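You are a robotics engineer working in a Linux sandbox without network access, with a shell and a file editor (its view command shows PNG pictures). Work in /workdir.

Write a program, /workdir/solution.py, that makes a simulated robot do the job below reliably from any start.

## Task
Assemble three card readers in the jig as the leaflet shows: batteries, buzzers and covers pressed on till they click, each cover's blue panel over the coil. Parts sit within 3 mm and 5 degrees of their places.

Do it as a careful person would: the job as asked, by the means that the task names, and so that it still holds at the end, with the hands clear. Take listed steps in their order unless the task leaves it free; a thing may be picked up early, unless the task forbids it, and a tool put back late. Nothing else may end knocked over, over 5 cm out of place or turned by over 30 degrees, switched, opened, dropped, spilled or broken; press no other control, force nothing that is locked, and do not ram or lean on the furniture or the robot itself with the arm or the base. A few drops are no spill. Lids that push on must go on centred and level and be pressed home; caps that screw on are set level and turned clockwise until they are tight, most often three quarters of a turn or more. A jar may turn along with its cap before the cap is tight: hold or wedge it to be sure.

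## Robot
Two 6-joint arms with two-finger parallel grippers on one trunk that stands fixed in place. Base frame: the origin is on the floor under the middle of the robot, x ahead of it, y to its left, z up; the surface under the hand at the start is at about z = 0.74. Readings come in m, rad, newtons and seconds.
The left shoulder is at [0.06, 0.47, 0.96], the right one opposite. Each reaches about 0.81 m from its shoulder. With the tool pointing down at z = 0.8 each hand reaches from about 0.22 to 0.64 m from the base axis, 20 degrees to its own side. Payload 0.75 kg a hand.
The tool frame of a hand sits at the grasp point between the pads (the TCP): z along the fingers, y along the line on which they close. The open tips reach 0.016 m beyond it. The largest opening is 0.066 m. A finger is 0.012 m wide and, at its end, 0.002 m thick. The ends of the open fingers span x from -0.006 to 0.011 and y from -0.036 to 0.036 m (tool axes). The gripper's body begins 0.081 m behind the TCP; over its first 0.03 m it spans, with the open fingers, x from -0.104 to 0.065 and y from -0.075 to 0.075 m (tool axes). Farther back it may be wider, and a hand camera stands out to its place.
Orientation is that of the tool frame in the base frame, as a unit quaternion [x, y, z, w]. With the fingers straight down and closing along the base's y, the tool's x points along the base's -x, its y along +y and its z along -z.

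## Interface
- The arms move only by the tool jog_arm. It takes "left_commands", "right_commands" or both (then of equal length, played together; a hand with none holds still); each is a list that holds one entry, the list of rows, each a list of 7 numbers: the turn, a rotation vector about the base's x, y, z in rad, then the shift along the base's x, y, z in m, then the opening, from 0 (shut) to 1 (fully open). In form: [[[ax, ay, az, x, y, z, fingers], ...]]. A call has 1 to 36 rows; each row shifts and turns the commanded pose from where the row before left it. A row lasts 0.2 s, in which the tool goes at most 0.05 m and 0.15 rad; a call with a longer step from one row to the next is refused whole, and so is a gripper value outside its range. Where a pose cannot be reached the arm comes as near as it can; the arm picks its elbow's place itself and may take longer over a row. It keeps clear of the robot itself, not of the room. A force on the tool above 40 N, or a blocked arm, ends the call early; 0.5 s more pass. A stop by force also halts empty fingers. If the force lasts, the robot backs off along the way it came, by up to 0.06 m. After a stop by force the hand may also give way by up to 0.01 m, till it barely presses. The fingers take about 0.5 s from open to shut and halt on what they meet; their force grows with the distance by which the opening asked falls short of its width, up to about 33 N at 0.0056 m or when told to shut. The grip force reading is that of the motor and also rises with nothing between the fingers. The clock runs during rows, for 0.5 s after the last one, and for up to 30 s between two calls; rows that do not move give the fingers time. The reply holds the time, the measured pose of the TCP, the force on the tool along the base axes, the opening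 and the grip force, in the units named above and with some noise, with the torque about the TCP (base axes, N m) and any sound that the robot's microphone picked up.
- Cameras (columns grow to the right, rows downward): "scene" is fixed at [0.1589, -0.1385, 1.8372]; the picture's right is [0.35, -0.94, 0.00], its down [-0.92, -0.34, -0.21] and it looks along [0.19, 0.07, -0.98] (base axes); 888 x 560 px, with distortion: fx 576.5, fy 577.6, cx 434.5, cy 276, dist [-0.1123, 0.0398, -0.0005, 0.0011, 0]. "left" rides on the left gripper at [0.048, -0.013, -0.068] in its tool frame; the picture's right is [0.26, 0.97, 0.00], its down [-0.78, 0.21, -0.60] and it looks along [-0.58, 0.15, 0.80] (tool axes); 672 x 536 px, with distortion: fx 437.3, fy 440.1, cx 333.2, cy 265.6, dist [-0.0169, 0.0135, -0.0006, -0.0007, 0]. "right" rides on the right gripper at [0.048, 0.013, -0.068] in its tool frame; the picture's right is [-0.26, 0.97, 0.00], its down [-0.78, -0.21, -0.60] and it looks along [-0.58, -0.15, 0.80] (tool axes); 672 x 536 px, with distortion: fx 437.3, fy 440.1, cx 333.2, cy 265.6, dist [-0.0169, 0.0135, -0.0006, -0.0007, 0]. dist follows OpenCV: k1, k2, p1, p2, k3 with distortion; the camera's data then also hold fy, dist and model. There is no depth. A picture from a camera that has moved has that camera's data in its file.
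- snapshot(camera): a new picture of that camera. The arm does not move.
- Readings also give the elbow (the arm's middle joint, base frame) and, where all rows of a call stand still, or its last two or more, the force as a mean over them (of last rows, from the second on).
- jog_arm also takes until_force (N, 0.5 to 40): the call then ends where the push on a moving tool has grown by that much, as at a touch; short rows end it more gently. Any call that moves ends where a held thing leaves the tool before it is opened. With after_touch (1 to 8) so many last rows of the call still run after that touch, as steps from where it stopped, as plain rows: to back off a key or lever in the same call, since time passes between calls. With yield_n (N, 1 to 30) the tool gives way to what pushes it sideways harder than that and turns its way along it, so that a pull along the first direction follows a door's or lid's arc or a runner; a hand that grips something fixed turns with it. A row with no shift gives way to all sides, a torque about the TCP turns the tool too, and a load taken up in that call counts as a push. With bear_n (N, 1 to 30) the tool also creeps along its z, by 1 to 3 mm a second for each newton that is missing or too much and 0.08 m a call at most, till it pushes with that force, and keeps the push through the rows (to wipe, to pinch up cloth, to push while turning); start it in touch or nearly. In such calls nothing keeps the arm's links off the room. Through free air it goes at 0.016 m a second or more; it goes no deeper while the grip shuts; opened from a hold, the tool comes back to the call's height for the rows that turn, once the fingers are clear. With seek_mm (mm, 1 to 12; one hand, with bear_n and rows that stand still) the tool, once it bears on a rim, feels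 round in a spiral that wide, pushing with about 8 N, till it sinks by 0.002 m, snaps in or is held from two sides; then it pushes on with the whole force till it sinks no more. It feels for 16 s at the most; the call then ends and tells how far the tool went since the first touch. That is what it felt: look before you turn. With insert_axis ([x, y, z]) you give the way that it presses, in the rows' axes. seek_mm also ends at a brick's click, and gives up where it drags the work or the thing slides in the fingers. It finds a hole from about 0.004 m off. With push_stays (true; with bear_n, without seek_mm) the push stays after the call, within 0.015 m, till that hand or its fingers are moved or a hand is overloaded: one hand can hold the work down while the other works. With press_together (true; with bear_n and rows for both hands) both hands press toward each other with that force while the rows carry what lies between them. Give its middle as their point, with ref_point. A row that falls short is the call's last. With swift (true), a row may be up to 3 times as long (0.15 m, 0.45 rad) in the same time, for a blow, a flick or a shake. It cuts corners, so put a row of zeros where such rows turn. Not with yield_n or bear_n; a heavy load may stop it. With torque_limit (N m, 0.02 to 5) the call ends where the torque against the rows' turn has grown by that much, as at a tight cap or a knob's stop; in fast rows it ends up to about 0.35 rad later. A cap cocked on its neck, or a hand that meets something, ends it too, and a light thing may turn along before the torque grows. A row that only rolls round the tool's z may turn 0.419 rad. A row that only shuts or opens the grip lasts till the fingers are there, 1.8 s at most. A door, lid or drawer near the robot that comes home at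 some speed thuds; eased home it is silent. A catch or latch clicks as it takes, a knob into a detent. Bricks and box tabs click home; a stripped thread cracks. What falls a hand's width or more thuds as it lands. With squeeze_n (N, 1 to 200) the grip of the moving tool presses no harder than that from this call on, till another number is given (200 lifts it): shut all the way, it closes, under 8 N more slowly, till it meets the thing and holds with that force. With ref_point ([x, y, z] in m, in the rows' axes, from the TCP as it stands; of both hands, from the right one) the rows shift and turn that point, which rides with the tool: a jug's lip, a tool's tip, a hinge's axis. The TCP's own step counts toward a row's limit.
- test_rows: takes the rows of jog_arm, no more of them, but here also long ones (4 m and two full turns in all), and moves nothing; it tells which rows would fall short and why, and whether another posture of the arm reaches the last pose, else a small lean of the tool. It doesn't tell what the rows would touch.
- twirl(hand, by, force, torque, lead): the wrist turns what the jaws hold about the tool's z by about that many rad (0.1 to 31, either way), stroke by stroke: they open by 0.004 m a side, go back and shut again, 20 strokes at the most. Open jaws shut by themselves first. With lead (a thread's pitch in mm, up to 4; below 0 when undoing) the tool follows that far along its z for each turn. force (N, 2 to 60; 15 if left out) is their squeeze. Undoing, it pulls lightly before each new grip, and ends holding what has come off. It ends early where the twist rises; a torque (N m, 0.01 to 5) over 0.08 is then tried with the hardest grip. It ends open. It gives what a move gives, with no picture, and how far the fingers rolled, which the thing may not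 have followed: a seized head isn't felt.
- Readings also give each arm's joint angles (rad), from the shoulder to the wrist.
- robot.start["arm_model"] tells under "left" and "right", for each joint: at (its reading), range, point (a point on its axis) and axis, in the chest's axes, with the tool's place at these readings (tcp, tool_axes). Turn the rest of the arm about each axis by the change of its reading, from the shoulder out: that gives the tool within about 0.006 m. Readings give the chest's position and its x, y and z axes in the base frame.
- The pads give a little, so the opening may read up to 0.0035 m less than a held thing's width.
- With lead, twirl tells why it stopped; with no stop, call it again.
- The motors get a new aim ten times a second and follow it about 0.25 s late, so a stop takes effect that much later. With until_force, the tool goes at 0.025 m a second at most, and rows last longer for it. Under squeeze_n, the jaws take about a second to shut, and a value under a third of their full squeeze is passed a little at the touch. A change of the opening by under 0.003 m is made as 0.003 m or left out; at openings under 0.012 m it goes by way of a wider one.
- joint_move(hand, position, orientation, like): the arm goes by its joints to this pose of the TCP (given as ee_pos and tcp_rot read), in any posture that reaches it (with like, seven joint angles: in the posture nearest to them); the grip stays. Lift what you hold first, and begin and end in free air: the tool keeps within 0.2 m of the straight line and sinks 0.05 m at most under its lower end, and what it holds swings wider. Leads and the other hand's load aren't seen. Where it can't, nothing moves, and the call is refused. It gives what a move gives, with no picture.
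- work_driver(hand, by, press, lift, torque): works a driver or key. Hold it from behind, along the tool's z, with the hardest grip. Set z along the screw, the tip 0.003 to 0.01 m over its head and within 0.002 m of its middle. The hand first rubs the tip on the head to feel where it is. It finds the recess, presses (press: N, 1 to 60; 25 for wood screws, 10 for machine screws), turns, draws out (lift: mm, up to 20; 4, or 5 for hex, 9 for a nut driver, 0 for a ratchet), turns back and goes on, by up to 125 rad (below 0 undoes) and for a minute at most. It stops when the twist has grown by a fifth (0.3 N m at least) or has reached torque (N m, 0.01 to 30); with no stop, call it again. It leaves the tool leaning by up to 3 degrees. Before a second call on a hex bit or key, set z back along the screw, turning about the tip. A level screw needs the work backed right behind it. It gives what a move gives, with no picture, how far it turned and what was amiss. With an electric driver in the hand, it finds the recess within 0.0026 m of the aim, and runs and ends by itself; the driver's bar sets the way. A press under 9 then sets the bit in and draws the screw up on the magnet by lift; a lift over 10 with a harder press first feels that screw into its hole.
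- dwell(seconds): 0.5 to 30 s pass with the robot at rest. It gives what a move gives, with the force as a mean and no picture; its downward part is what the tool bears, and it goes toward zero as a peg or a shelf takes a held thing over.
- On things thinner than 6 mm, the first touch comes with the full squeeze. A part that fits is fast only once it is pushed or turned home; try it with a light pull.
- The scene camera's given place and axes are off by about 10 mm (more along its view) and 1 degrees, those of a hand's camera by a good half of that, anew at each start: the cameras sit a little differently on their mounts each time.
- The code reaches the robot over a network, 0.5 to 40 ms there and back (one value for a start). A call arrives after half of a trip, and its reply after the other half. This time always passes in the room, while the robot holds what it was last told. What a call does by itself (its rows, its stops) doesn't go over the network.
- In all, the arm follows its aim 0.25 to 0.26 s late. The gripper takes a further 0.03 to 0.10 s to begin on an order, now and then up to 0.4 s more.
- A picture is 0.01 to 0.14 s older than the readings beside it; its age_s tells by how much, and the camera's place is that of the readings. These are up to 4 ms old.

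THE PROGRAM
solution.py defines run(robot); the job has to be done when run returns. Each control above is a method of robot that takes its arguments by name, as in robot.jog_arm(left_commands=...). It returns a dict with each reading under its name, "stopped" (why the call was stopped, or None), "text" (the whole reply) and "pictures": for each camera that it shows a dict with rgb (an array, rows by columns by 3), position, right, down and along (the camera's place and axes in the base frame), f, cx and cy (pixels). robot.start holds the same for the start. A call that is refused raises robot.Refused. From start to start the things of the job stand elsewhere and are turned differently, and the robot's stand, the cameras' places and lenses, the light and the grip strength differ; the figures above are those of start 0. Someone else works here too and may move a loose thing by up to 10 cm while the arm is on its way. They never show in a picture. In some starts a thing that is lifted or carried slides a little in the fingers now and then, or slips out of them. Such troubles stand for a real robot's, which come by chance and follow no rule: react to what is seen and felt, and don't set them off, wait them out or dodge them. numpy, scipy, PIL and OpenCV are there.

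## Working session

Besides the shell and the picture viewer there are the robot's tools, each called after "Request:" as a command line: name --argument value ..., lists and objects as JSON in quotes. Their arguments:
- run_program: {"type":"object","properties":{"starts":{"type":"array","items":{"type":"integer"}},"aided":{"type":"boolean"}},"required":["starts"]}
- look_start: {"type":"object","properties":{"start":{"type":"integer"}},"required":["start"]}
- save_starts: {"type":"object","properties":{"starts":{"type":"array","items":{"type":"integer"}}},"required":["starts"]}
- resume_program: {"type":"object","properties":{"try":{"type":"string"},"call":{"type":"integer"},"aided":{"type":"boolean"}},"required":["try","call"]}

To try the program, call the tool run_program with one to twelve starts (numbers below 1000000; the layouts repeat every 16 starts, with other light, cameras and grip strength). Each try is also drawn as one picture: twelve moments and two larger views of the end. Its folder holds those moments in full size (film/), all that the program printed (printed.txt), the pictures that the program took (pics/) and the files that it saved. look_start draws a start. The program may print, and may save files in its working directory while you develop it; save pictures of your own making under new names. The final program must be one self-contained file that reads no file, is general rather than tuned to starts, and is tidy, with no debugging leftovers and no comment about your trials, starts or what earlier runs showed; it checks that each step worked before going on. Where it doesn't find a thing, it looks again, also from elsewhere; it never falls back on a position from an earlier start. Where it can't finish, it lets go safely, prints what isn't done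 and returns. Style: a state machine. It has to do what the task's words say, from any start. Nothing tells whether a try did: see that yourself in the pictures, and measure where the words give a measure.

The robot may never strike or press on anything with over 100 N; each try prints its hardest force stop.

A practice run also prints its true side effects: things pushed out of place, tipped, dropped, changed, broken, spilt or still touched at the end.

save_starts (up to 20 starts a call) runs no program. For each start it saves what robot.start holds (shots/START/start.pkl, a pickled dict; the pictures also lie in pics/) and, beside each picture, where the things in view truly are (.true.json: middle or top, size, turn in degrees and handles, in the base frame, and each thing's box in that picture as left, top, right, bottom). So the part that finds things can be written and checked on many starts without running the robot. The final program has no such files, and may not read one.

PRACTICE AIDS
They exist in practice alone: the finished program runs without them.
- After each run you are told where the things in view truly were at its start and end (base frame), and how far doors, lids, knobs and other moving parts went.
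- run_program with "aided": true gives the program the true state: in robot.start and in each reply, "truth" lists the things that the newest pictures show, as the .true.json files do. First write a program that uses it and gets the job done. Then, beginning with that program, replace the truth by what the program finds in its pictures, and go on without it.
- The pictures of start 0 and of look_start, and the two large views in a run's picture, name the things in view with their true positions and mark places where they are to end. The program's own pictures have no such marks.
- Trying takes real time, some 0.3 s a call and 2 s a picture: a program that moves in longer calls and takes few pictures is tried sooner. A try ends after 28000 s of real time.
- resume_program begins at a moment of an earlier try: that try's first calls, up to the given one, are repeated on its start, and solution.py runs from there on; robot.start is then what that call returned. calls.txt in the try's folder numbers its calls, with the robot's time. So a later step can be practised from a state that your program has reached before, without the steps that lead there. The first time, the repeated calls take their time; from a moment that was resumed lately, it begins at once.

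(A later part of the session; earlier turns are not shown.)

View /workdir/v/sc0.png

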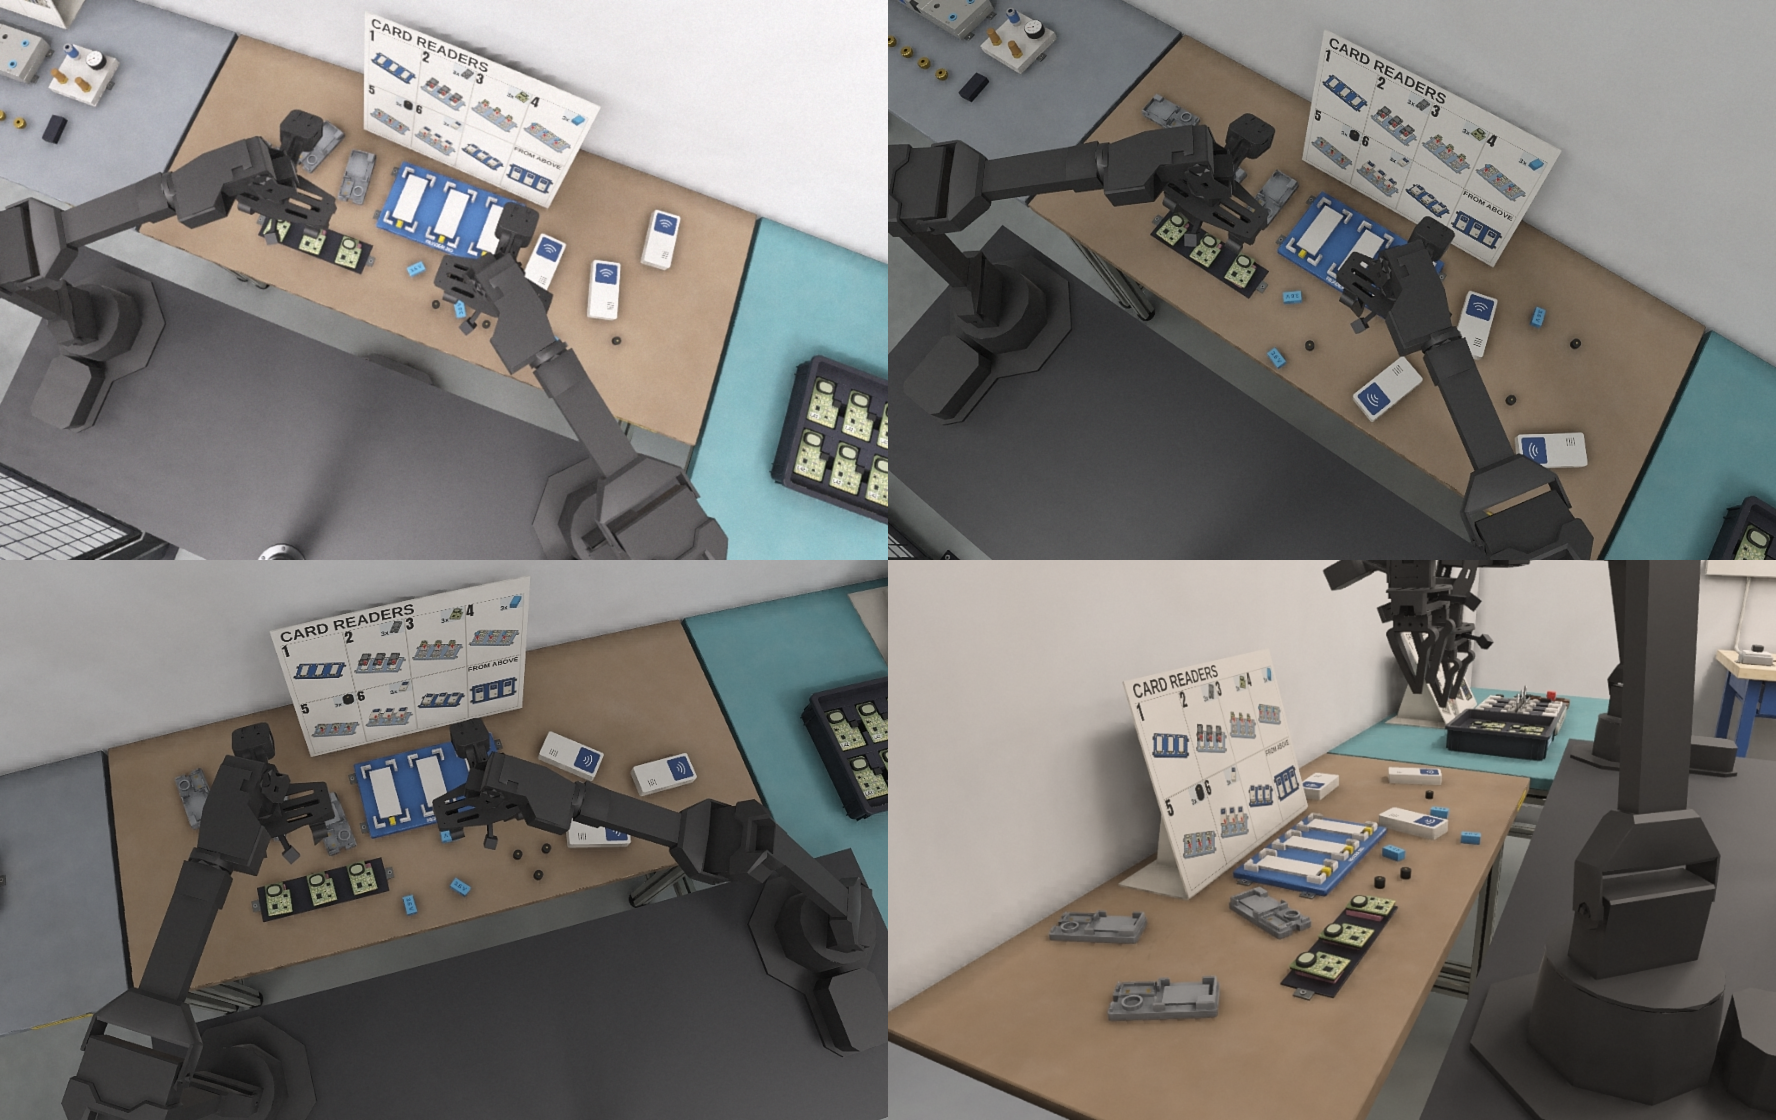

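View /workdir/v/sc1.png

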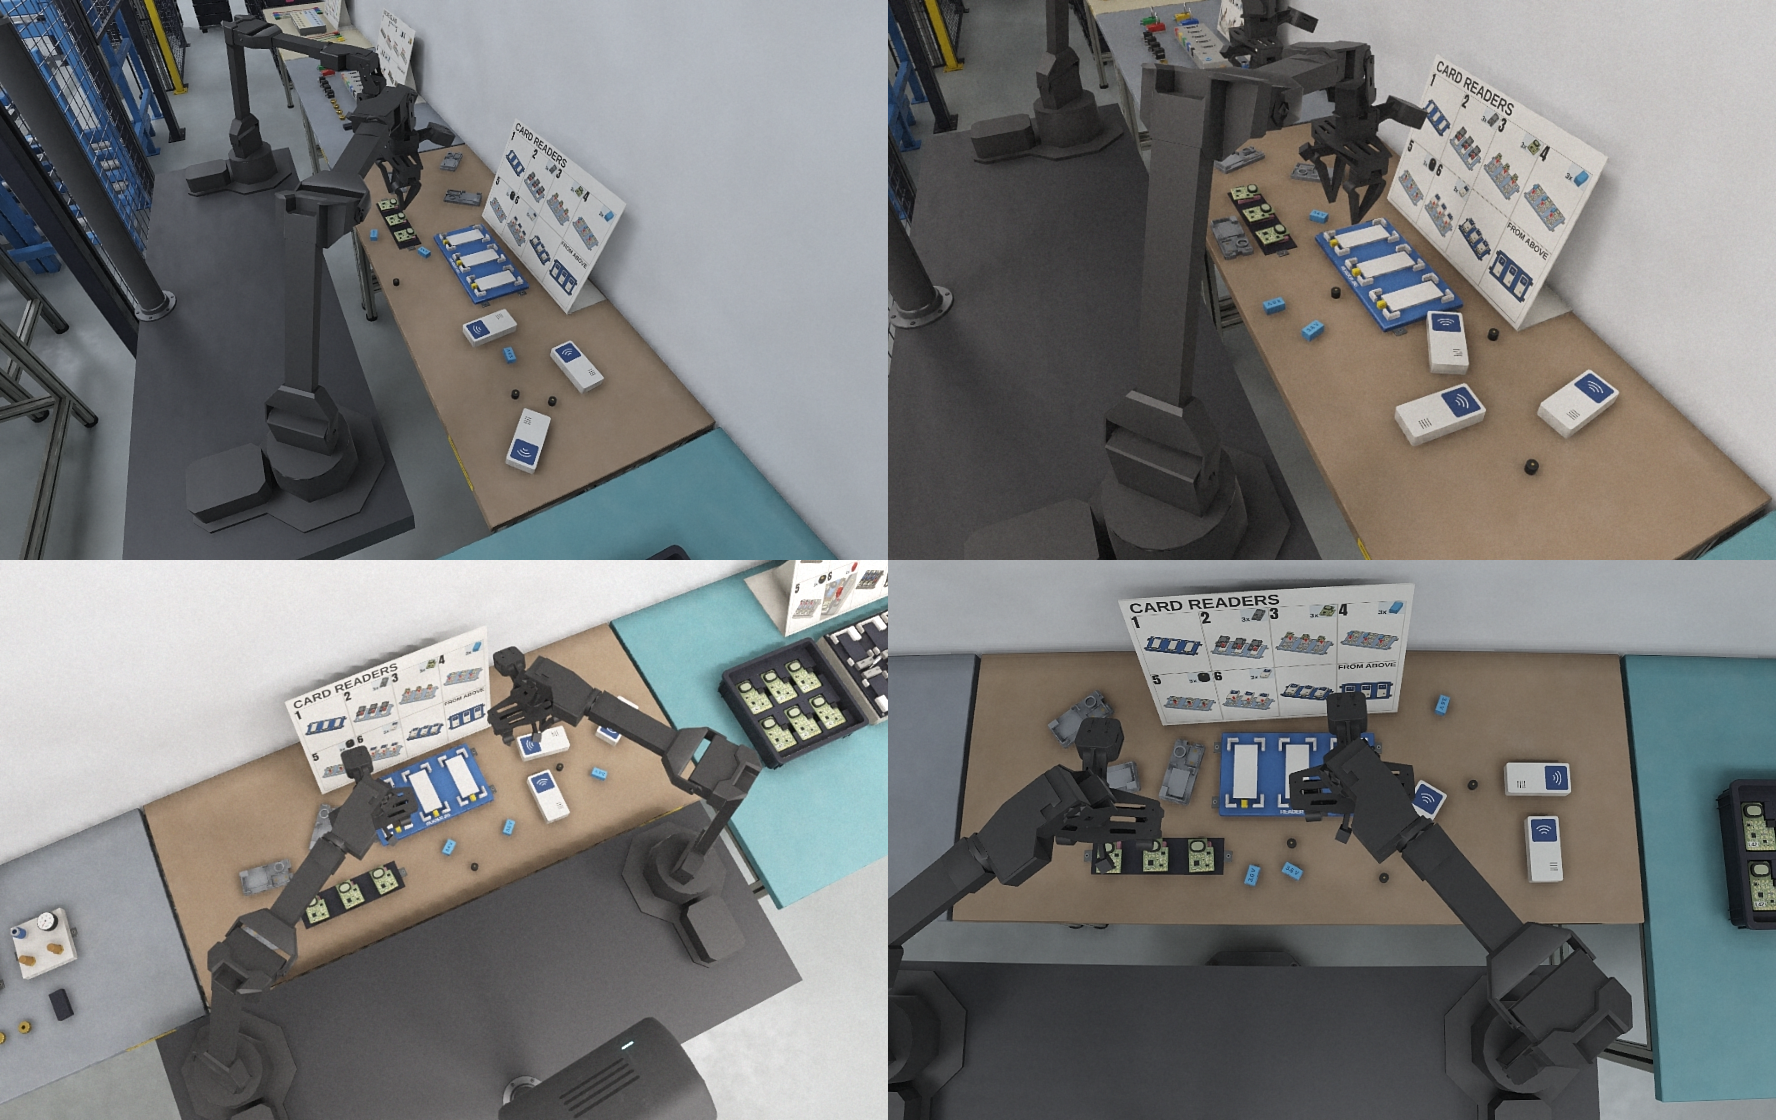

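View /workdir/v/sc2.png

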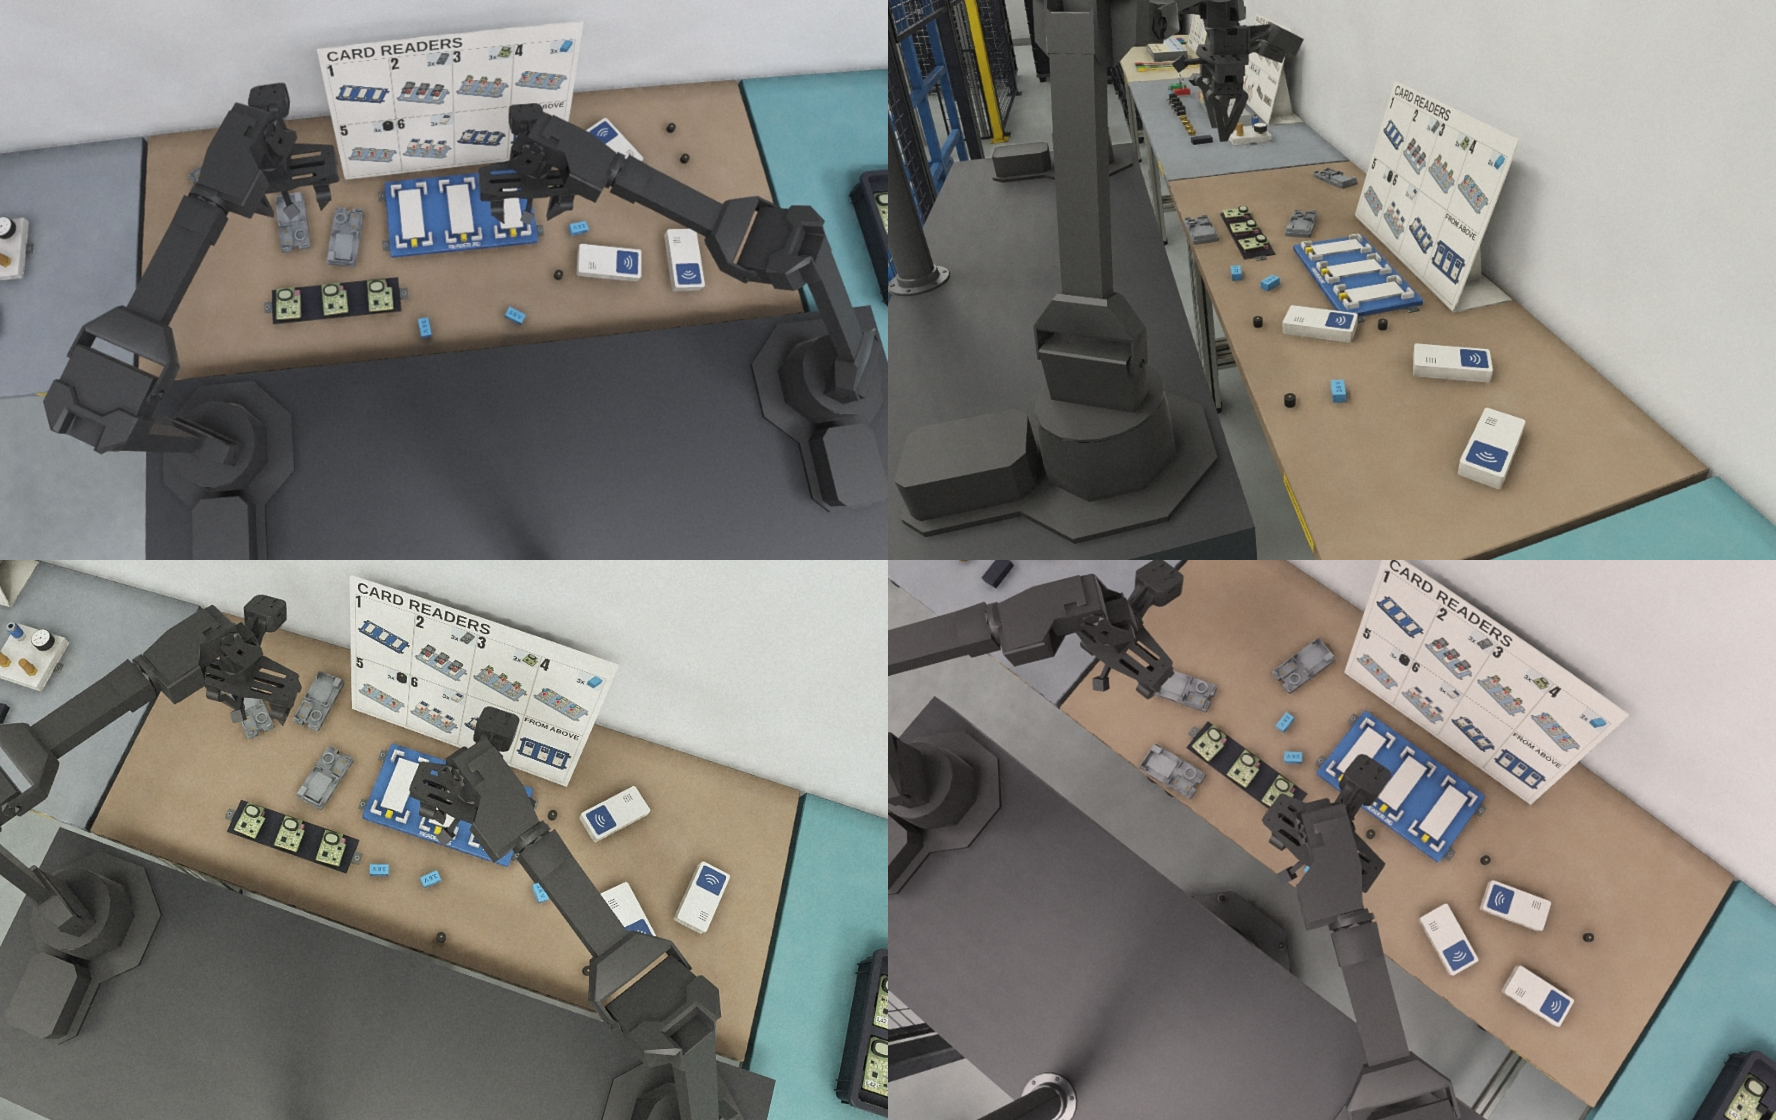

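View /workdir/v/sc3.png

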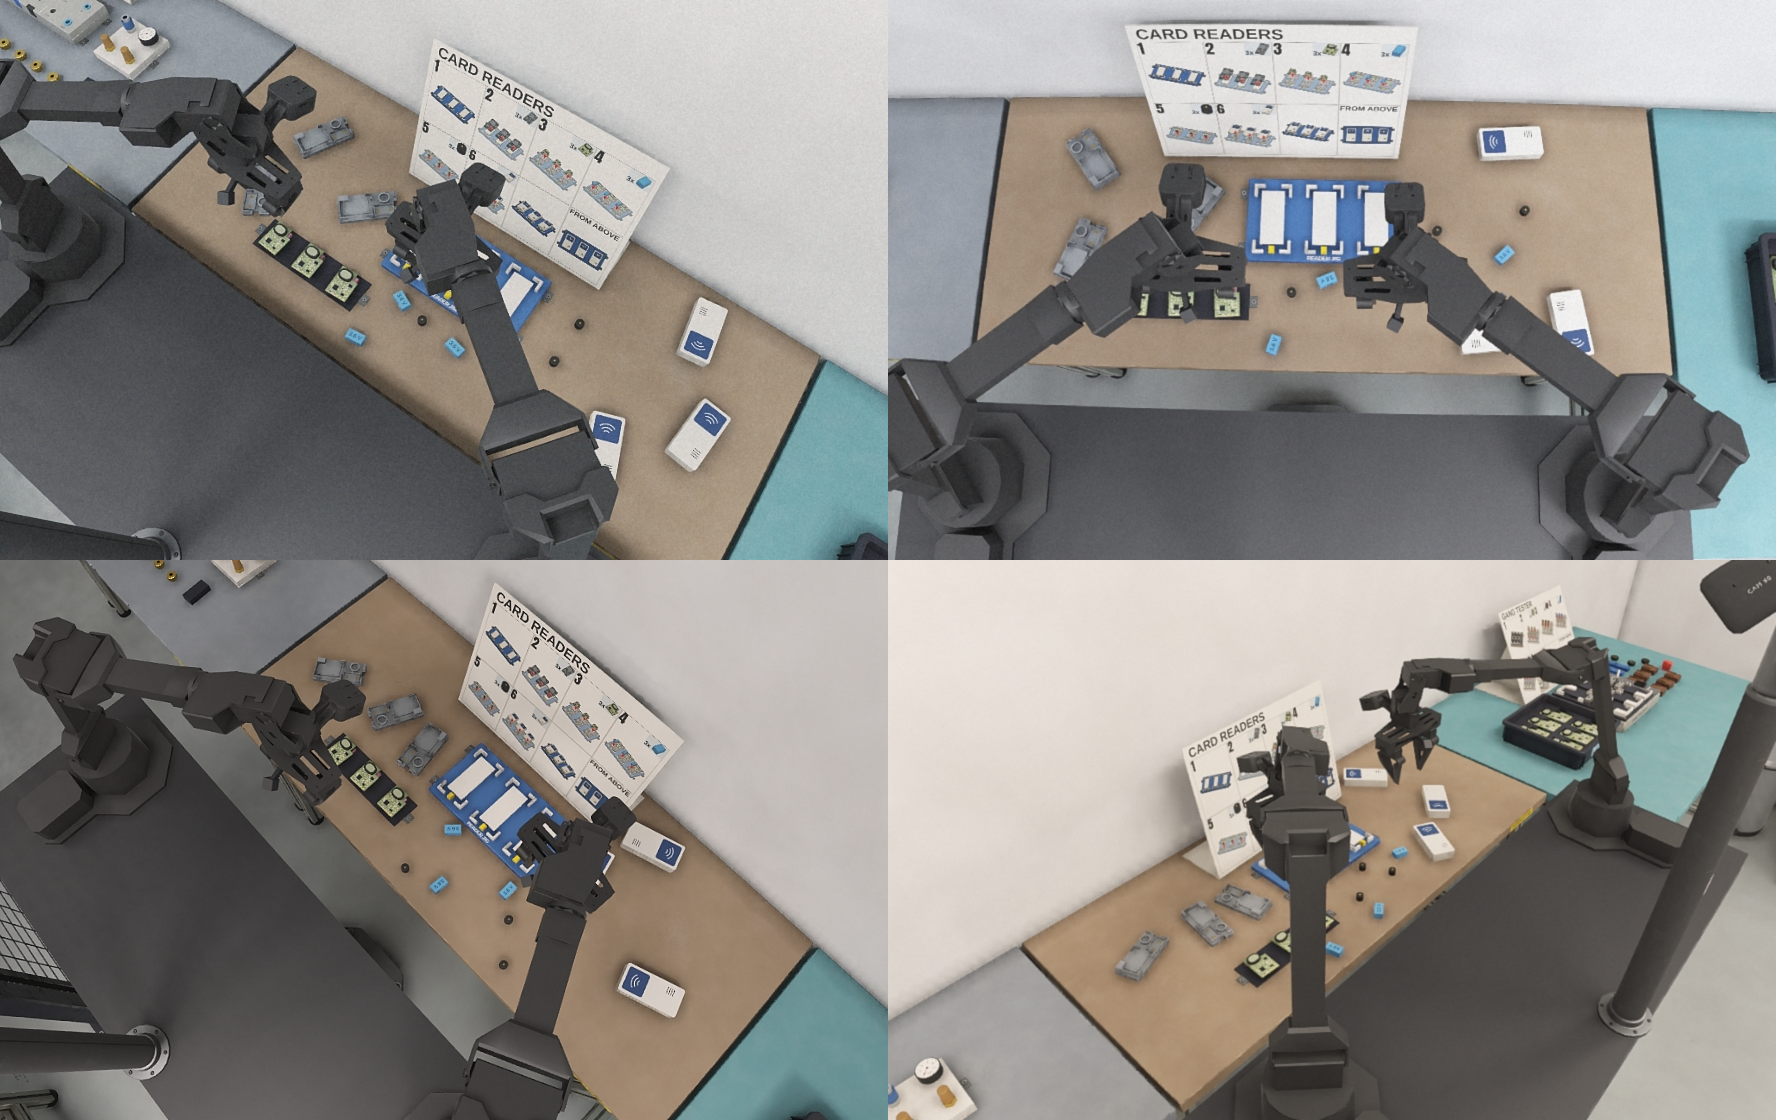

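```bash
cd /workdir; python3 -c "
import json,pickle,numpy as np
for i in range(16):
    T={}
    for c in ['scene','left','right']:
        for t in json.load(open(f'shots/{i}/pics/000_{c}.true.json'))['things']:
            T[(t['name'],tuple(t['centre']))]=t
    s=pickle.load(open(f'shots/{i}/start.pkl','rb'))
    print('==',i,'L',s['left_ee_pos'],'R',s['right_ee_pos'],s['chest position'], s['pictures']['left']['f'],s['pictures']['right']['f'],s['pictures']['left']['rgb'].shape)
    for n in sorted(set(k[0] for k in T)):
        print('  ',n[-7:],' '.join('(%.3f %.3f %.3f %d)'%(*t['centre'],t['yaw']) for k,t in T.items() if k[0]==n))
"
```

```text
== 0 L [0.3215, 0.1462, 1.06] R [0.3122, -0.1652, 1.0406] [-0.0, 0.0001, 0.9601] 437.3 437.3 (536, 672, 3)
   ry pack (0.336 -0.122 0.747 -59) (0.342 -0.309 0.747 -17) (0.379 -0.014 0.747 -133)
   buzzer (0.326 -0.181 0.747 144) (0.327 -0.075 0.747 -95) (0.385 -0.430 0.747 -81)
   leaflet (0.669 -0.013 0.887 -94)
   r board (0.363 0.278 0.756 -93) (0.363 0.200 0.756 -88) (0.363 0.122 0.756 -86)
   chassis (0.518 0.172 0.749 -83) (0.552 0.274 0.749 -108) (0.467 0.373 0.749 82)
   r cover (0.477 -0.244 0.750 -94) (0.472 -0.375 0.750 -76) (0.613 -0.454 0.750 -86)
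== 1 L [0.3044, 0.1797, 1.0737] R [0.3465, -0.064, 0.9919] [-0.0001, 0.0001, 0.9602] 437.3 437.3 (536, 672, 3)
   ry pack (0.267 0.079 0.747 162) (0.375 0.120 0.747 39) (0.585 -0.266 0.747 100)
   buzzer (0.318 0.044 0.747 108) (0.579 -0.346 0.747 -68) (0.427 -0.296 0.747 -155)
   leaflet (0.685 0.058 0.887 -89)
   r board (0.363 0.378 0.756 -93) (0.363 0.300 0.756 -88) (0.366 0.223 0.756 -85)
   chassis (0.518 0.267 0.749 -90) (0.483 0.368 0.749 -95) (0.559 0.546 0.749 1)
   r cover (0.509 -0.177 0.750 -76) (0.327 -0.109 0.750 72) (0.387 -0.392 0.750 35)
== 2 L [0.3521, 0.3003, 1.0506] R [0.3521, 0.0137, 0.9525] [-0.0001, -0.0, 0.96] 437.3 437.3 (536, 672, 3)
   ry pack (0.304 0.063 0.747 132) (0.295 0.157 0.747 91) (0.401 0.056 0.747 0)
   buzzer (0.290 -0.078 0.747 -84) (0.336 -0.053 0.747 164) (0.334 -0.107 0.747 157)
   leaflet (0.682 0.060 0.887 -90)
   r board (0.363 0.378 0.756 -93) (0.363 0.300 0.756 -88) (0.364 0.227 0.756 -88)
   chassis (0.479 0.257 0.749 -82) (0.530 0.361 0.749 -104) (0.593 0.496 0.749 100)
   r cover (0.496 -0.207 0.750 140) (0.416 -0.368 0.750 -179) (0.340 -0.207 0.750 166)
== 3 L [0.3183, 0.1533, 1.0533] R [0.3385, -0.0975, 0.9957] [-0.0, -0.0, 0.9601] 437.3 437.3 (536, 672, 3)
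   ry pack (0.292 -0.146 0.747 101) (0.390 -0.029 0.747 -112) (0.372 -0.250 0.747 -86)
   buzzer (0.351 0.036 0.747 -84) (0.376 0.082 0.747 -61) (0.417 -0.349 0.747 -63)
   leaflet (0.666 0.025 0.887 -89)
   r board (0.363 0.328 0.756 -93) (0.361 0.253 0.756 -91) (0.360 0.166 0.756 -89)
   chassis (0.478 0.229 0.749 -115) (0.656 0.354 0.749 111) (0.489 0.448 0.749 119)
   r cover (0.399 -0.167 0.750 76) (0.639 -0.299 0.750 2) (0.478 -0.454 0.750 109)
== 4 L [0.3626, 0.2065, 1.0018] R [0.3438, -0.0761, 1.029] [-0.0001, 0.0, 0.9602] 437.3 437.3 (536, 672, 3)
   ry pack (0.487 -0.341 0.747 -8) (0.436 0.042 0.747 -156) (0.333 0.162 0.747 160)
   buzzer (0.514 -0.473 0.747 136) (0.453 -0.431 0.747 52) (0.332 -0.037 0.747 162)
   leaflet (0.722 -0.071 0.887 -88)
   r board (0.413 0.278 0.756 -93) (0.413 0.200 0.756 -88) (0.413 0.123 0.756 -89)
   chassis (0.692 0.456 0.749 142) (0.638 0.239 0.749 -126) (0.474 0.398 0.749 -9)
   r cover (0.428 -0.529 0.750 134) (0.604 -0.421 0.750 5) (0.481 -0.258 0.750 94)
== 5 L [0.378, 0.1767, 0.9863] R [0.3863, -0.1556, 0.9551] [0.0001, -0.0001, 0.96] 437.3 437.3 (536, 672, 3)
   ry pack (0.296 -0.105 0.747 92) (0.331 -0.182 0.747 -68) (0.467 0.101 0.747 -139)
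   buzzer (0.585 -0.302 0.747 -30) (0.487 -0.519 0.747 -47) (0.402 -0.115 0.747 -145)
   leaflet (0.687 -0.097 0.887 -90)
   r board (0.362 0.231 0.756 -98) (0.363 0.150 0.756 -88) (0.363 0.072 0.756 -86)
   chassis (0.290 0.105 0.749 -2) (0.396 0.386 0.749 109) (0.535 0.257 0.749 -128)
   r cover (0.507 -0.288 0.750 -29) (0.424 -0.400 0.750 -92) (0.612 -0.465 0.750 -80)
== 6 L [0.3457, 0.0647, 0.9896] R [0.3981, -0.2676, 1.0155] [-0.0, 0.0001, 0.9599] 437.3 437.3 (536, 672, 3)
   ry pack (0.321 -0.085 0.747 -140) (0.341 -0.469 0.747 -46) (0.310 -0.224 0.747 -135)
   buzzer (0.392 -0.394 0.747 -101) (0.590 -0.370 0.747 -172) (0.260 -0.118 0.747 -178)
   leaflet (0.611 -0.088 0.887 -90)
   r board (0.313 0.228 0.756 -93) (0.313 0.150 0.756 -88) (0.313 0.072 0.756 -86)
   chassis (0.470 0.144 0.749 55) (0.299 0.351 0.749 164) (0.421 0.303 0.749 -7)
   r cover (0.339 -0.336 0.750 -92) (0.460 -0.385 0.750 -8) (0.442 -0.571 0.750 33)
== 7 L [0.3425, 0.0839, 1.0363] R [0.383, -0.2222, 1.0119] [0.0, -0.0001, 0.9599] 437.3 437.3 (536, 672, 3)
   ry pack (0.337 -0.133 0.747 150) (0.329 -0.065 0.747 -107) (0.636 -0.398 0.747 71)
   buzzer (0.385 -0.131 0.747 159) (0.489 -0.446 0.747 -66) (0.325 -0.288 0.747 -74)
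   leaflet (0.672 -0.104 0.887 -87)
   r board (0.360 0.180 0.756 -90) (0.363 0.100 0.756 -88) (0.363 0.022 0.756 -86)
   chassis (0.512 0.063 0.749 76) (0.493 0.196 0.749 -167) (0.612 0.252 0.749 39)
   r cover (0.433 -0.347 0.750 -121) (0.374 -0.564 0.750 -89) (0.499 -0.561 0.750 180)
== 8 L [0.3566, 0.3106, 1.06] R [0.3522, -0.0173, 0.9534] [0.0, 0.0001, 0.9599] 437.3 437.3 (536, 672, 3)
   ry pack (0.245 0.147 0.747 95) (0.401 -0.153 0.747 6) (0.249 -0.013 0.747 146)
   buzzer (0.523 -0.384 0.747 10) (0.316 -0.101 0.747 -136) (0.593 -0.373 0.747 -29)
   leaflet (0.613 0.060 0.887 -89)
   r board (0.313 0.383 0.756 -92) (0.313 0.300 0.756 -88) (0.311 0.219 0.756 -90)
   chassis (0.432 0.275 0.749 78) (0.472 0.372 0.749 -85) (0.600 0.511 0.749 -149)
   r cover (0.559 -0.248 0.750 -60) (0.328 -0.195 0.750 168) (0.319 -0.334 0.750 85)
== 9 L [0.3221, 0.1453, 1.0019] R [0.2696, -0.1028, 1.0621] [0.0, -0.0001, 0.96] 437.3 437.3 (536, 672, 3)
   ry pack (0.352 -0.030 0.747 -58) (0.359 -0.348 0.747 -16) (0.302 0.025 0.747 -9)
   buzzer (0.299 -0.144 0.747 69) (0.290 -0.345 0.747 83) (0.487 -0.216 0.747 50)
   leaflet (0.675 -0.003 0.887 -89)
   r board (0.363 0.278 0.756 -93) (0.361 0.200 0.756 -93) (0.363 0.122 0.756 -86)
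   chassis (0.486 0.198 0.749 152) (0.275 0.236 0.749 -179) (0.651 0.432 0.749 -159)
   r cover (0.391 -0.186 0.750 -122) (0.540 -0.346 0.750 -117) (0.501 -0.516 0.750 132)
== 10 L [0.4222, 0.2896, 0.9957] R [0.3482, -0.0543, 1.0132] [-0.0, -0.0, 0.9599] 437.3 437.3 (536, 672, 3)
   ry pack (0.358 -0.190 0.747 128) (0.318 -0.006 0.747 43) (0.304 0.082 0.747 18)
   buzzer (0.497 -0.170 0.747 -103) (0.231 -0.056 0.747 -126) (0.257 -0.303 0.747 -28)
   leaflet (0.627 0.028 0.887 -93)
   r board (0.313 0.326 0.756 -93) (0.313 0.250 0.756 -88) (0.313 0.172 0.756 -86)
   chassis (0.433 0.235 0.749 80) (0.571 0.305 0.749 -94) (0.515 0.422 0.749 -44)
   r cover (0.362 -0.342 0.750 134) (0.534 -0.273 0.750 47) (0.439 -0.455 0.750 -100)
== 11 L [0.3862, 0.2398, 1.0297] R [0.3318, -0.1198, 1.0221] [-0.0001, -0.0, 0.96] 437.3 437.3 (536, 672, 3)
   ry pack (0.526 0.097 0.747 91) (0.346 -0.101 0.747 94) (0.482 0.045 0.747 34)
   buzzer (0.452 -0.149 0.747 -117) (0.537 -0.339 0.747 36) (0.534 -0.566 0.747 -38)
   leaflet (0.732 -0.140 0.887 -90)
   r board (0.413 0.180 0.756 -97) (0.413 0.100 0.756 -88) (0.413 0.022 0.756 -86)
   chassis (0.466 0.288 0.749 17) (0.637 0.138 0.749 -105) (0.332 0.205 0.749 6)
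   r cover (0.383 -0.365 0.750 155) (0.396 -0.546 0.750 -176) (0.501 -0.427 0.750 16)
== 12 L [0.2604, 0.1259, 1.0794] R [0.3275, -0.1306, 1.0139] [-0.0001, -0.0, 0.9601] 437.3 437.3 (536, 672, 3)
   ry pack (0.349 -0.029 0.747 157) (0.248 -0.005 0.747 -172) (0.332 -0.154 0.747 169)
   buzzer (0.410 -0.304 0.747 -168) (0.340 -0.079 0.747 -11) (0.493 -0.305 0.747 -164)
   leaflet (0.632 -0.090 0.887 -90)
   r board (0.313 0.228 0.756 -93) (0.313 0.150 0.756 -88) (0.313 0.072 0.756 -86)
   chassis (0.465 0.137 0.749 43) (0.540 0.307 0.749 64) (0.376 0.330 0.749 -56)
   r cover (0.439 -0.565 0.750 -96) (0.328 -0.446 0.750 -70) (0.605 -0.489 0.750 98)
== 13 L [0.3299, 0.1258, 1.0442] R [0.3238, -0.14, 0.9923] [0.0, -0.0, 0.96] 437.3 437.3 (536, 672, 3)
   ry pack (0.402 -0.046 0.747 23) (0.451 -0.351 0.747 -137) (0.290 0.041 0.747 -107)
   buzzer (0.493 -0.236 0.747 78) (0.533 -0.392 0.747 -105) (0.380 0.014 0.747 -170)
   leaflet (0.688 0.041 0.887 -90)
   r board (0.363 0.278 0.756 -93) (0.363 0.200 0.756 -88) (0.363 0.122 0.756 -86)
   chassis (0.531 0.189 0.749 -125) (0.447 0.386 0.749 69) (0.620 0.383 0.749 126)
   r cover (0.660 -0.372 0.750 4) (0.312 -0.326 0.750 -174) (0.331 -0.460 0.750 99)
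== 14 L [0.2804, 0.0709, 1.0646] R [0.4474, -0.2691, 0.9824] [-0.0, 0.0002, 0.9599] 437.3 437.3 (536, 672, 3)
   ry pack (0.448 -0.211 0.747 -89) (0.362 -0.113 0.747 86) (0.458 -0.052 0.747 47)
   buzzer (0.338 -0.044 0.747 -162) (0.343 -0.303 0.747 6) (0.409 -0.251 0.747 -144)
   leaflet (0.729 -0.058 0.887 -91)
   r board (0.413 0.228 0.756 -93) (0.413 0.150 0.756 -88) (0.415 0.071 0.756 -89)
   chassis (0.537 0.119 0.749 -80) (0.555 0.223 0.749 -115) (0.536 0.383 0.749 37)
   r cover (0.581 -0.294 0.750 -77) (0.713 -0.346 0.750 -163) (0.500 -0.520 0.750 18)
== 15 L [0.3645, 0.2027, 0.994] R [0.337, -0.1027, 1.0138] [0.0, -0.0001, 0.96] 437.3 437.3 (536, 672, 3)
   ry pack (0.375 -0.170 0.747 162) (0.287 0.153 0.747 -76) (0.293 0.009 0.747 -143)
   buzzer (0.348 0.004 0.747 120) (0.348 -0.108 0.747 -73) (0.405 -0.075 0.747 -105)
   leaflet (0.673 -0.041 0.887 -88)
   r board (0.360 0.277 0.756 -93) (0.363 0.200 0.756 -88) (0.363 0.122 0.756 -86)
   chassis (0.514 0.180 0.749 104) (0.519 0.274 0.749 -96) (0.543 0.414 0.749 21)
   r cover (0.342 -0.254 0.750 -119) (0.626 -0.353 0.750 -48) (0.431 -0.393 0.750 43)
```

```bash
cd /workdir; mkdir -p dev; cat > dev/base0.py <<'EOF'
import numpy as np, pickle, cv2, os, time
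from scipy.spatial.transform import Rotation as Rot
def down(yaw=0.0, pitch=0.0):
    return Rot.from_euler('z', yaw, degrees=True) * Rot.from_euler('y', -pitch, degrees=True) * Rot.from_quat([0,1,0,0])
class B:
    def __init__(s, robot):
        s.r = robot; s.last = robot.start; s.log=[]; s.n=0
        s.cmd = {h:(np.array(s.last[h+'_ee_pos']), Rot.from_quat(s.last[h+'_tcp_rot'])) for h in ('left','right')}
        s.g = {'left':1.0,'right':1.0}
    def pose(s,h): return np.array(s.last[h+'_ee_pos']), Rot.from_quat(s.last[h+'_tcp_rot'])
    def jog(s,h,rows,**k):
        s.last = s.r.jog_arm(**{h+'_commands':[[list(map(float,r)) for r in rows]]},**k)
        return s.last
    def go(s,h,p,R=None,g=None,step=0.04,frm='cmd',**k):
        p0,R0 = s.cmd[h] if frm=='cmd' else s.pose(h)
        if R is None: R=R0
        if g is not None: s.g[h]=g
        d=np.array(p)-p0; w=(R*R0.inv()).as_rotvec()
        n=int(max(1,np.ceil(np.linalg.norm(d)/step),np.ceil(np.linalg.norm(w)/0.14)))
        r=s.jog(h,[[*(w/n),*(d/n),s.g[h]]]*n,**k)
        s.cmd[h]=(np.array(p,float),R)
        pm,Rm=s.pose(h)
        print('go',h,np.round(p,4),'err mm',np.round((pm-p)*1e3,1),'deg',np.round(np.degrees((Rm*R.inv()).as_rotvec()),2),'F',r[h+'_force'],'w',r[h+'_gripper_width'],'stop',r['stopped'],list(r.get('pictures',{}).keys()),'t',r['t'])
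        return r
    def snap(s,c,tag=''):
        r=s.r.snapshot(camera=c)
        s.log.append(dict(tag=tag,cam=c,reply=r,last={k:v for k,v in s.last.items() if k!='pictures'}))
        return r
    def save(s):
        pickle.dump(s.log,open('log.pkl','wb'))
EOF
cat > dev/e1.py <<'EOF'
def run(robot):
    b=B(robot)
    print(os.getcwd(), os.listdir('.'), os.path.exists('/workdir/dev'))
    print([m for m in dir(robot) if not m.startswith('_')])
    print(robot.start.get('truth'))
    r=b.snap('left','open'); print(r.keys(), r['text'])
    r=b.go('right',[0.30,-0.35,1.0],down()); print(r['text'])
    b.go('right',[0.30,-0.35,1.0],down())
    b.go('right',[0.30,-0.35,1.0],down())
    # leaflet
    for y,z in [(0.10,0.98),(-0.05,0.98),(-0.12,0.88),(0.0,0.88),(0.12,0.88)]:
        b.go('left',[0.50,y,z],down(0,25)); b.snap('left','leaf')
    b.go('left',[0.46,0.07,0.88],down()); b.snap('left','jig')
    b.go('left',[0.48,0.07,0.82],down()); b.snap('left','jig')
    b.go('left',[0.518,0.172,0.82],down()); b.snap('left','ch')
    b.go('left',[0.518,0.172,0.79],down()); b.snap('left','ch')
    b.go('left',[0.363,0.2,0.82],down()); b.snap('left','bd')
    b.go('left',[0.363,0.2,0.79],down()); b.snap('left','bd')
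    b.go('left',[0.363,0.2,0.85],down(),g=0.5); b.go('left',[0.363,0.2,0.85]); b.snap('left','half')
    b.go('left',[0.363,0.2,0.85],down(),g=0.0); b.go('left',[0.363,0.2,0.85]); b.snap('left','shut')
    b.go('right',[0.33,-0.15,0.85],down()); b.snap('right','bat')
    b.go('right',[0.33,-0.15,0.79],down()); b.snap('right','bat')
    b.go('right',[0.477,-0.244,0.83],down()); b.snap('right','cov')
    b.go('right',[0.477,-0.244,0.80],down()); b.snap('right','cov')
    b.snap('scene')
    b.save()
EOF
cat dev/base0.py dev/e1.py > solution.py
```

```text
(no output)
```

Request:
run_program --starts '[0]' --aided true

```text
start 0: the program ran to its end; ended at 25 s after 41 calls; force stops 0; side effects: none; picture: runs/002_start0/film.png
truly, at the start (base frame, m): reader chassis middle [0.518, 0.172, 0.749], turned -83.0 degrees; reader board middle [0.363, 0.278, 0.756], turned -93.0 degrees; reader chassis middle [0.552, 0.274, 0.749], turned -108.0 degrees; reader board middle [0.363, 0.2, 0.756], turned -88.0 degrees; reader chassis middle [0.467, 0.373, 0.749], turned 82.0 degrees; reader board middle [0.363, 0.122, 0.756], turned -86.0 degrees; battery pack middle [0.336, -0.122, 0.747], turned -59.0 degrees; buzzer middle [0.326, -0.181, 0.747], turned 144.0 degrees; reader cover middle [0.477, -0.244, 0.75], turned -94.0 degrees; battery pack middle [0.342, -0.309, 0.747], turned -17.0 degrees; buzzer middle [0.327, -0.075, 0.747], turned -95.0 degrees; reader cover middle [0.472, -0.375, 0.75], turned -76.0 degrees; battery pack middle [0.379, -0.014, 0.747], turned -133.0 degrees; buzzer middle [0.385, -0.43, 0.747], turned -81.0 degrees; reader cover middle [0.613, -0.454, 0.75], turned -86.0 degrees; leaflet middle [0.669, -0.013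, 0.887], turned -94.0 degrees
truly, at the end (base frame, m): reader chassis middle [0.518, 0.172, 0.749], turned -83.0 degrees; reader board middle [0.363, 0.278, 0.756], turned -93.0 degrees; reader chassis middle [0.552, 0.274, 0.749], turned -108.0 degrees; reader board middle [0.363, 0.2, 0.756], turned -88.0 degrees; reader chassis middle [0.467, 0.373, 0.749], turned 82.0 degrees; reader board middle [0.363, 0.122, 0.756], turned -86.0 degrees; battery pack middle [0.336, -0.122, 0.747], turned -59.0 degrees; buzzer middle [0.326, -0.181, 0.747], turned 144.0 degrees; reader cover middle [0.477, -0.244, 0.75], turned -94.0 degrees; battery pack middle [0.342, -0.309, 0.747], turned -17.0 degrees; buzzer middle [0.327, -0.075, 0.747], turned -95.0 degrees; reader cover middle [0.472, -0.375, 0.75], turned -76.0 degrees; battery pack middle [0.379, -0.014, 0.747], turned -133.0 degrees; reader cover middle [0.613, -0.454, 0.75], turned -86.0 degrees; leaflet middle [0.669, -0.013, 0.887], turned -94.0 degrees
top None [] t 2.3
go right [ 0.3  -0.35  1.  ] err mm [0.8 0.6 1.5] deg [0.34 0.23 0.11] F [5.3, 2.6, 1.6] w 0.066 stop None [] t 3.0
go left [0.5  0.1  0.98] err mm [-4.6  1.9 -2.9] deg [ 0.3   0.87 -0.29] F [-9.2, 8.9, -3.2] w 0.066 stop None [] t 4.8
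go left [ 0.5  -0.05  0.98] err mm [-2.  70.6 -2.8] deg [ 0.12  0.29 -0.56] F [-3.8, 4.8, 0.4] w 0.066 stop None [] t 6.0
go left [ 0.5  -0.12  0.88] err mm [ -0.7 137.4  91.8] deg [-0.12  0.04 -0.5 ] F [-0.6, 0.7, 2.2] w 0.066 stop None [] t 6.7
go left [0.5  0.   0.88] err mm [ -1.4 139.2  80.7] deg [0.81 0.87 0.06] F [9.5, -9.2, 0.3] w 0.066 stop None [] t 8.2
go left [0.5  0.12 0.88] err mm [ -1.7 137.1  85.6] deg [ 0.47  0.99 -0.01] F [9.2, -5.7, 0.5] w 0.066 stop None [] t 9.3
go left [0.46 0.07 0.88] err mm [ -4.2 139.6  93.2] deg [-0.11 -0.23  0.11] F [-8.6, 5.8, -3.5] w 0.066 stop None [] t 10.7
go left [0.48 0.07 0.82] err mm [ -4.1 137.9  98.1] deg [-0.46 -0.34  0.  ] F [1.5, -1.1, 3.4] w 0.066 stop None [] t 11.6
go left [0.518 0.172 0.82 ] err mm [ -4.3 141.1  85.3] deg [-0.11  1.03  0.23] F [12.9, -4.9, -1.5] w 0.066 stop None [] t 12.8
go left [0.518 0.172 0.79 ] err mm [ -3.  140.1  99.1] deg [-0.57 -0.34  0.23] F [2.2, -0.7, 3.4] w 0.066 stop None [] t 13.5
go left [0.363 0.2   0.82 ] err mm [ -0.3 137.6  94.2] deg [-0.34  0.46 -0.11] F [7.4, -2.1, -0.3] w 0.066 stop None [] t 15.1
go left [0.363 0.2   0.79 ] err mm [  0.6 137.2 101.8] deg [-0.69 -0.34  0.  ] F [1.2, 0.0, 3.8] w 0.066 stop None [] t 15.8
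go left [0.363 0.2   0.85 ] err mm [ -4.  138.1  88.5] deg [-0.11  1.03  0.  ] F [-0.2, 0.5, -4.7] w 0.033 stop None [] t 16.8
go left [0.363 0.2   0.85 ] err mm [ -4.1 138.1  89.2] deg [-0.11  1.03  0.  ] F [0.3, 0.1, -5.1] w 0.033 stop None [] t 17.5
go left [0.363 0.2   0.85 ] err mm [ -3.9 138.   89.7] deg [-0.23  0.92  0.  ] F [2.6, -1.0, -4.3] w 0.0 stop None [] t 18.4
go left [0.363 0.2   0.85 ] err mm [ -3.8 137.9  89.9] deg [-0.23  0.92  0.  ] F [3.3, -0.7, -3.1] w 0.0 stop None [] t 19.1
go right [ 0.33 -0.15  0.85] err mm [-3.9 -5.7  2.2] deg [-0.23  0.11  0.11] F [-4.3, -5.7, 1.4] w 0.066 stop None [] t 21.1
go right [ 0.33 -0.15  0.79] err mm [ 0.  -2.   3.3] deg [ 0.34 -0.46  0.  ] F [1.6, 1.7, 3.1] w 0.066 stop None [] t 22.2
go right [ 0.477 -0.244  0.83 ] err mm [-2.5 -1.3  1.1] deg [ 0.46  0.23 -0.46] F [-7.1, -4.8, 0.7] w 0.066 stop None [] t 23.8
go right [ 0.477 -0.244  0.8  ] err mm [-1.  -0.5  4.9] deg [ 0.46 -0.11 -0.34] F [0.9, 1.2, 2.9] w 0.066 stop None [] t 24.5
```

```bash
cd /workdir; ls runs runs/*; cat runs/002_start0/printed.txt | cut -c1-700 | head -70; cat runs/002_start0/calls.txt | head -20
```

```text
runs:
002_start0

runs/002_start0:
calls.txt
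film
film.png
log.pkl
pics
printed.txt
solution.py
/workdir/runs/002_start0 ['.link', 'solution.py', 'printed.txt', 'pics'] True
['Refused', 'start']
[{'name': 'reader chassis', 'centre': [0.518, 0.172, 0.749], 'size': [0.054, 0.112, 0.018], 'yaw': -83.0, 'tilt': 0, 'foot_top_z': [0.74, 0.758]}, {'name': 'reader board', 'centre': [0.363, 0.278, 0.756], 'size': [0.042, 0.056, 0.01], 'yaw': -93.0, 'tilt': 0, 'foot_top_z': [0.751, 0.761]}, {'name': 'reader chassis', 'centre': [0.552, 0.274, 0.749], 'size': [0.054, 0.112, 0.018], 'yaw': -108.0, 'tilt': 0, 'foot_top_z': [0.74, 0.758]}, {'name': 'reader board', 'centre': [0.363, 0.2, 0.756], 'size': [0.042, 0.056, 0.01], 'yaw': -88.0, 'tilt': 0, 'foot_top_z': [0.751, 0.761]}, {'name': 'reader chassis', 'centre': [0.467, 0.373, 0.749], 'size': [0.054, 0.112, 0.018], 'yaw': 82.0, 'tilt': 0, 'foot
dict_keys(['stopped', 'text', 'taken', 'truth', 'pictures']) taken
go right [ 0.3  -0.35  1.  ] err mm [1.2 1.1 1.6] deg [0.34 0.23 0.  ] F [4.9, 3.3, 2.2] w 0.066 stop None [] t 1.6
t: 1.6
left_ee_pos: [0.3216, 0.1463, 1.06]
left_tcp_rot: [0.002, 1.0, 0.007, -0.004]
left_force: [2.0, -1.9, 0.5]
left_torque: [0.04, 0.08, 0.01]
left_gripper_width: 0.066
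left_grip_force: 0.1
left_joint angles: [0.892, 0.206, 0.0, 1.304, 0.0, 1.648, 0.888]
left_elbow: [0.1349, 0.3768, 1.241]
right_ee_pos: [0.3012, -0.3489, 1.0016]
right_tcp_rot: [0.0, 1.0, 0.003, -0.002]
right_force: [4.9, 3.3, 2.2]
right_torque: [-0.06, 0.2, -0.06]
right_gripper_width: 0.066
right_grip_force: 0.1
right_joint angles: [0.461, -0.271, 0.0, 2.054, 0.007, 1.36, 0.459]
right_elbow: [0.04, -0.48, 1.265]
right joints allow a turn about the tool's z of: [2.618, -3.491]
chest position: [-0.0, 0.0001, 0.9601]
chest axes: [[1.0, 0.0, 0.0], [0.0, 1.0, 0.0], [0.0, 0.0, 1.0]]
go right [ 0.3  -0.35  1.  ] err mm [0.7 0.8 1.7] deg [0.34 0.23 0.11] F [6.0, 3.2, 1.4] w 0.066 stop None [] t 2.3
go right [ 0.3  -0.35  1.  ] err mm [0.8 0.6 1.5] deg [0.34 0.23 0.11] F [5.3, 2.6, 1.6] w 0.066 stop None [] t 3.0
go left [0.5  0.1  0.98] err mm [-4.6  1.9 -2.9] deg [ 0.3   0.87 -0.29] F [-9.2, 8.9, -3.2] w 0.066 stop None [] t 4.8
go left [ 0.5  -0.05  0.98] err mm [-2.  70.6 -2.8] deg [ 0.12  0.29 -0.56] F [-3.8, 4.8, 0.4] w 0.066 stop None [] t 6.0
go left [ 0.5  -0.12  0.88] err mm [ -0.7 137.4  91.8] deg [-0.12  0.04 -0.5 ] F [-0.6, 0.7, 2.2] w 0.066 stop None [] t 6.7
go left [0.5  0.   0.88] err mm [ -1.4 139.2  80.7] deg [0.81 0.87 0.06] F [9.5, -9.2, 0.3] w 0.066 stop None [] t 8.2
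go left [0.5  0.12 0.88] err mm [ -1.7 137.1  85.6] deg [ 0.47  0.99 -0.01] F [9.2, -5.7, 0.5] w 0.066 stop None [] t 9.3
go left [0.46 0.07 0.88] err mm [ -4.2 139.6  93.2] deg [-0.11 -0.23  0.11] F [-8.6, 5.8, -3.5] w 0.066 stop None [] t 10.7
go left [0.48 0.07 0.82] err mm [ -4.1 137.9  98.1] deg [-0.46 -0.34  0.  ] F [1.5, -1.1, 3.4] w 0.066 stop None [] t 11.6
go left [0.518 0.172 0.82 ] err mm [ -4.3 141.1  85.3] deg [-0.11  1.03  0.23] F [12.9, -4.9, -1.5] w 0.066 stop None [] t 12.8
go left [0.518 0.172 0.79 ] err mm [ -3.  140.1  99.1] deg [-0.57 -0.34  0.23] F [2.2, -0.7, 3.4] w 0.066 stop None [] t 13.5
go left [0.363 0.2   0.82 ] err mm [ -0.3 137.6  94.2] deg [-0.34  0.46 -0.11] F [7.4, -2.1, -0.3] w 0.066 stop None [] t 15.1
go left [0.363 0.2   0.79 ] err mm [  0.6 137.2 101.8] deg [-0.69 -0.34  0.  ] F [1.2, 0.0, 3.8] w 0.066 stop None [] t 15.8
go left [0.363 0.2   0.85 ] err mm [ -4.  138.1  88.5] deg [-0.11  1.03  0.  ] F [-0.2, 0.5, -4.7] w 0.033 stop None [] t 16.8
go left [0.363 0.2   0.85 ] err mm [ -4.1 138.1  89.2] deg [-0.11  1.03  0.  ] F [0.3, 0.1, -5.1] w 0.033 stop None [] t 17.5
go left [0.363 0.2   0.85 ] err mm [ -3.9 138.   89.7] deg [-0.23  0.92  0.  ] F [2.6, -1.0, -4.3] w 0.0 stop None [] t 18.4
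go left [0.363 0.2   0.85 ] err mm [ -3.8 137.9  89.9] deg [-0.23  0.92  0.  ] F [3.3, -0.7, -3.1] w 0.0 stop None [] t 19.1
go right [ 0.33 -0.15  0.85] err mm [-3.9 -5.7  2.2] deg [-0.23  0.11  0.11] F [-4.3, -5.7, 1.4] w 0.066 stop None [] t 21.1
go right [ 0.33 -0.15  0.79] err mm [ 0.  -2.   3.3] deg [ 0.34 -0.46  0.  ] F [1.6, 1.7, 3.1] w 0.066 stop None [] t 22.2
go right [ 0.477 -0.244  0.83 ] err mm [-2.5 -1.3  1.1] deg [ 0.46  0.23 -0.46] F [-7.1, -4.8, 0.7] w 0.066 stop None [] t 23.8
go right [ 0.477 -0.244  0.8  ] err mm [-1.  -0.5  4.9] deg [ 0.46 -0.11 -0.34] F [0.9, 1.2, 2.9] w 0.066 stop None [] t 24.5
1 0.1 s snapshot
2 1.6 s jog_arm
3 2.3 s jog_arm
4 3.0 s jog_arm
5 4.8 s jog_arm
6 4.8 s snapshot
7 6.0 s jog_arm
8 6.0 s snapshot
9 6.7 s jog_arm
10 6.7 s snapshot
11 8.2 s jog_arm
12 8.2 s snapshot
13 9.3 s jog_arm
14 9.4 s snapshot
15 10.7 s jog_arm
16 10.7 s snapshot
17 11.6 s jog_arm
18 11.7 s snapshot
19 12.8 s jog_arm
20 12.8 s snapshot
```

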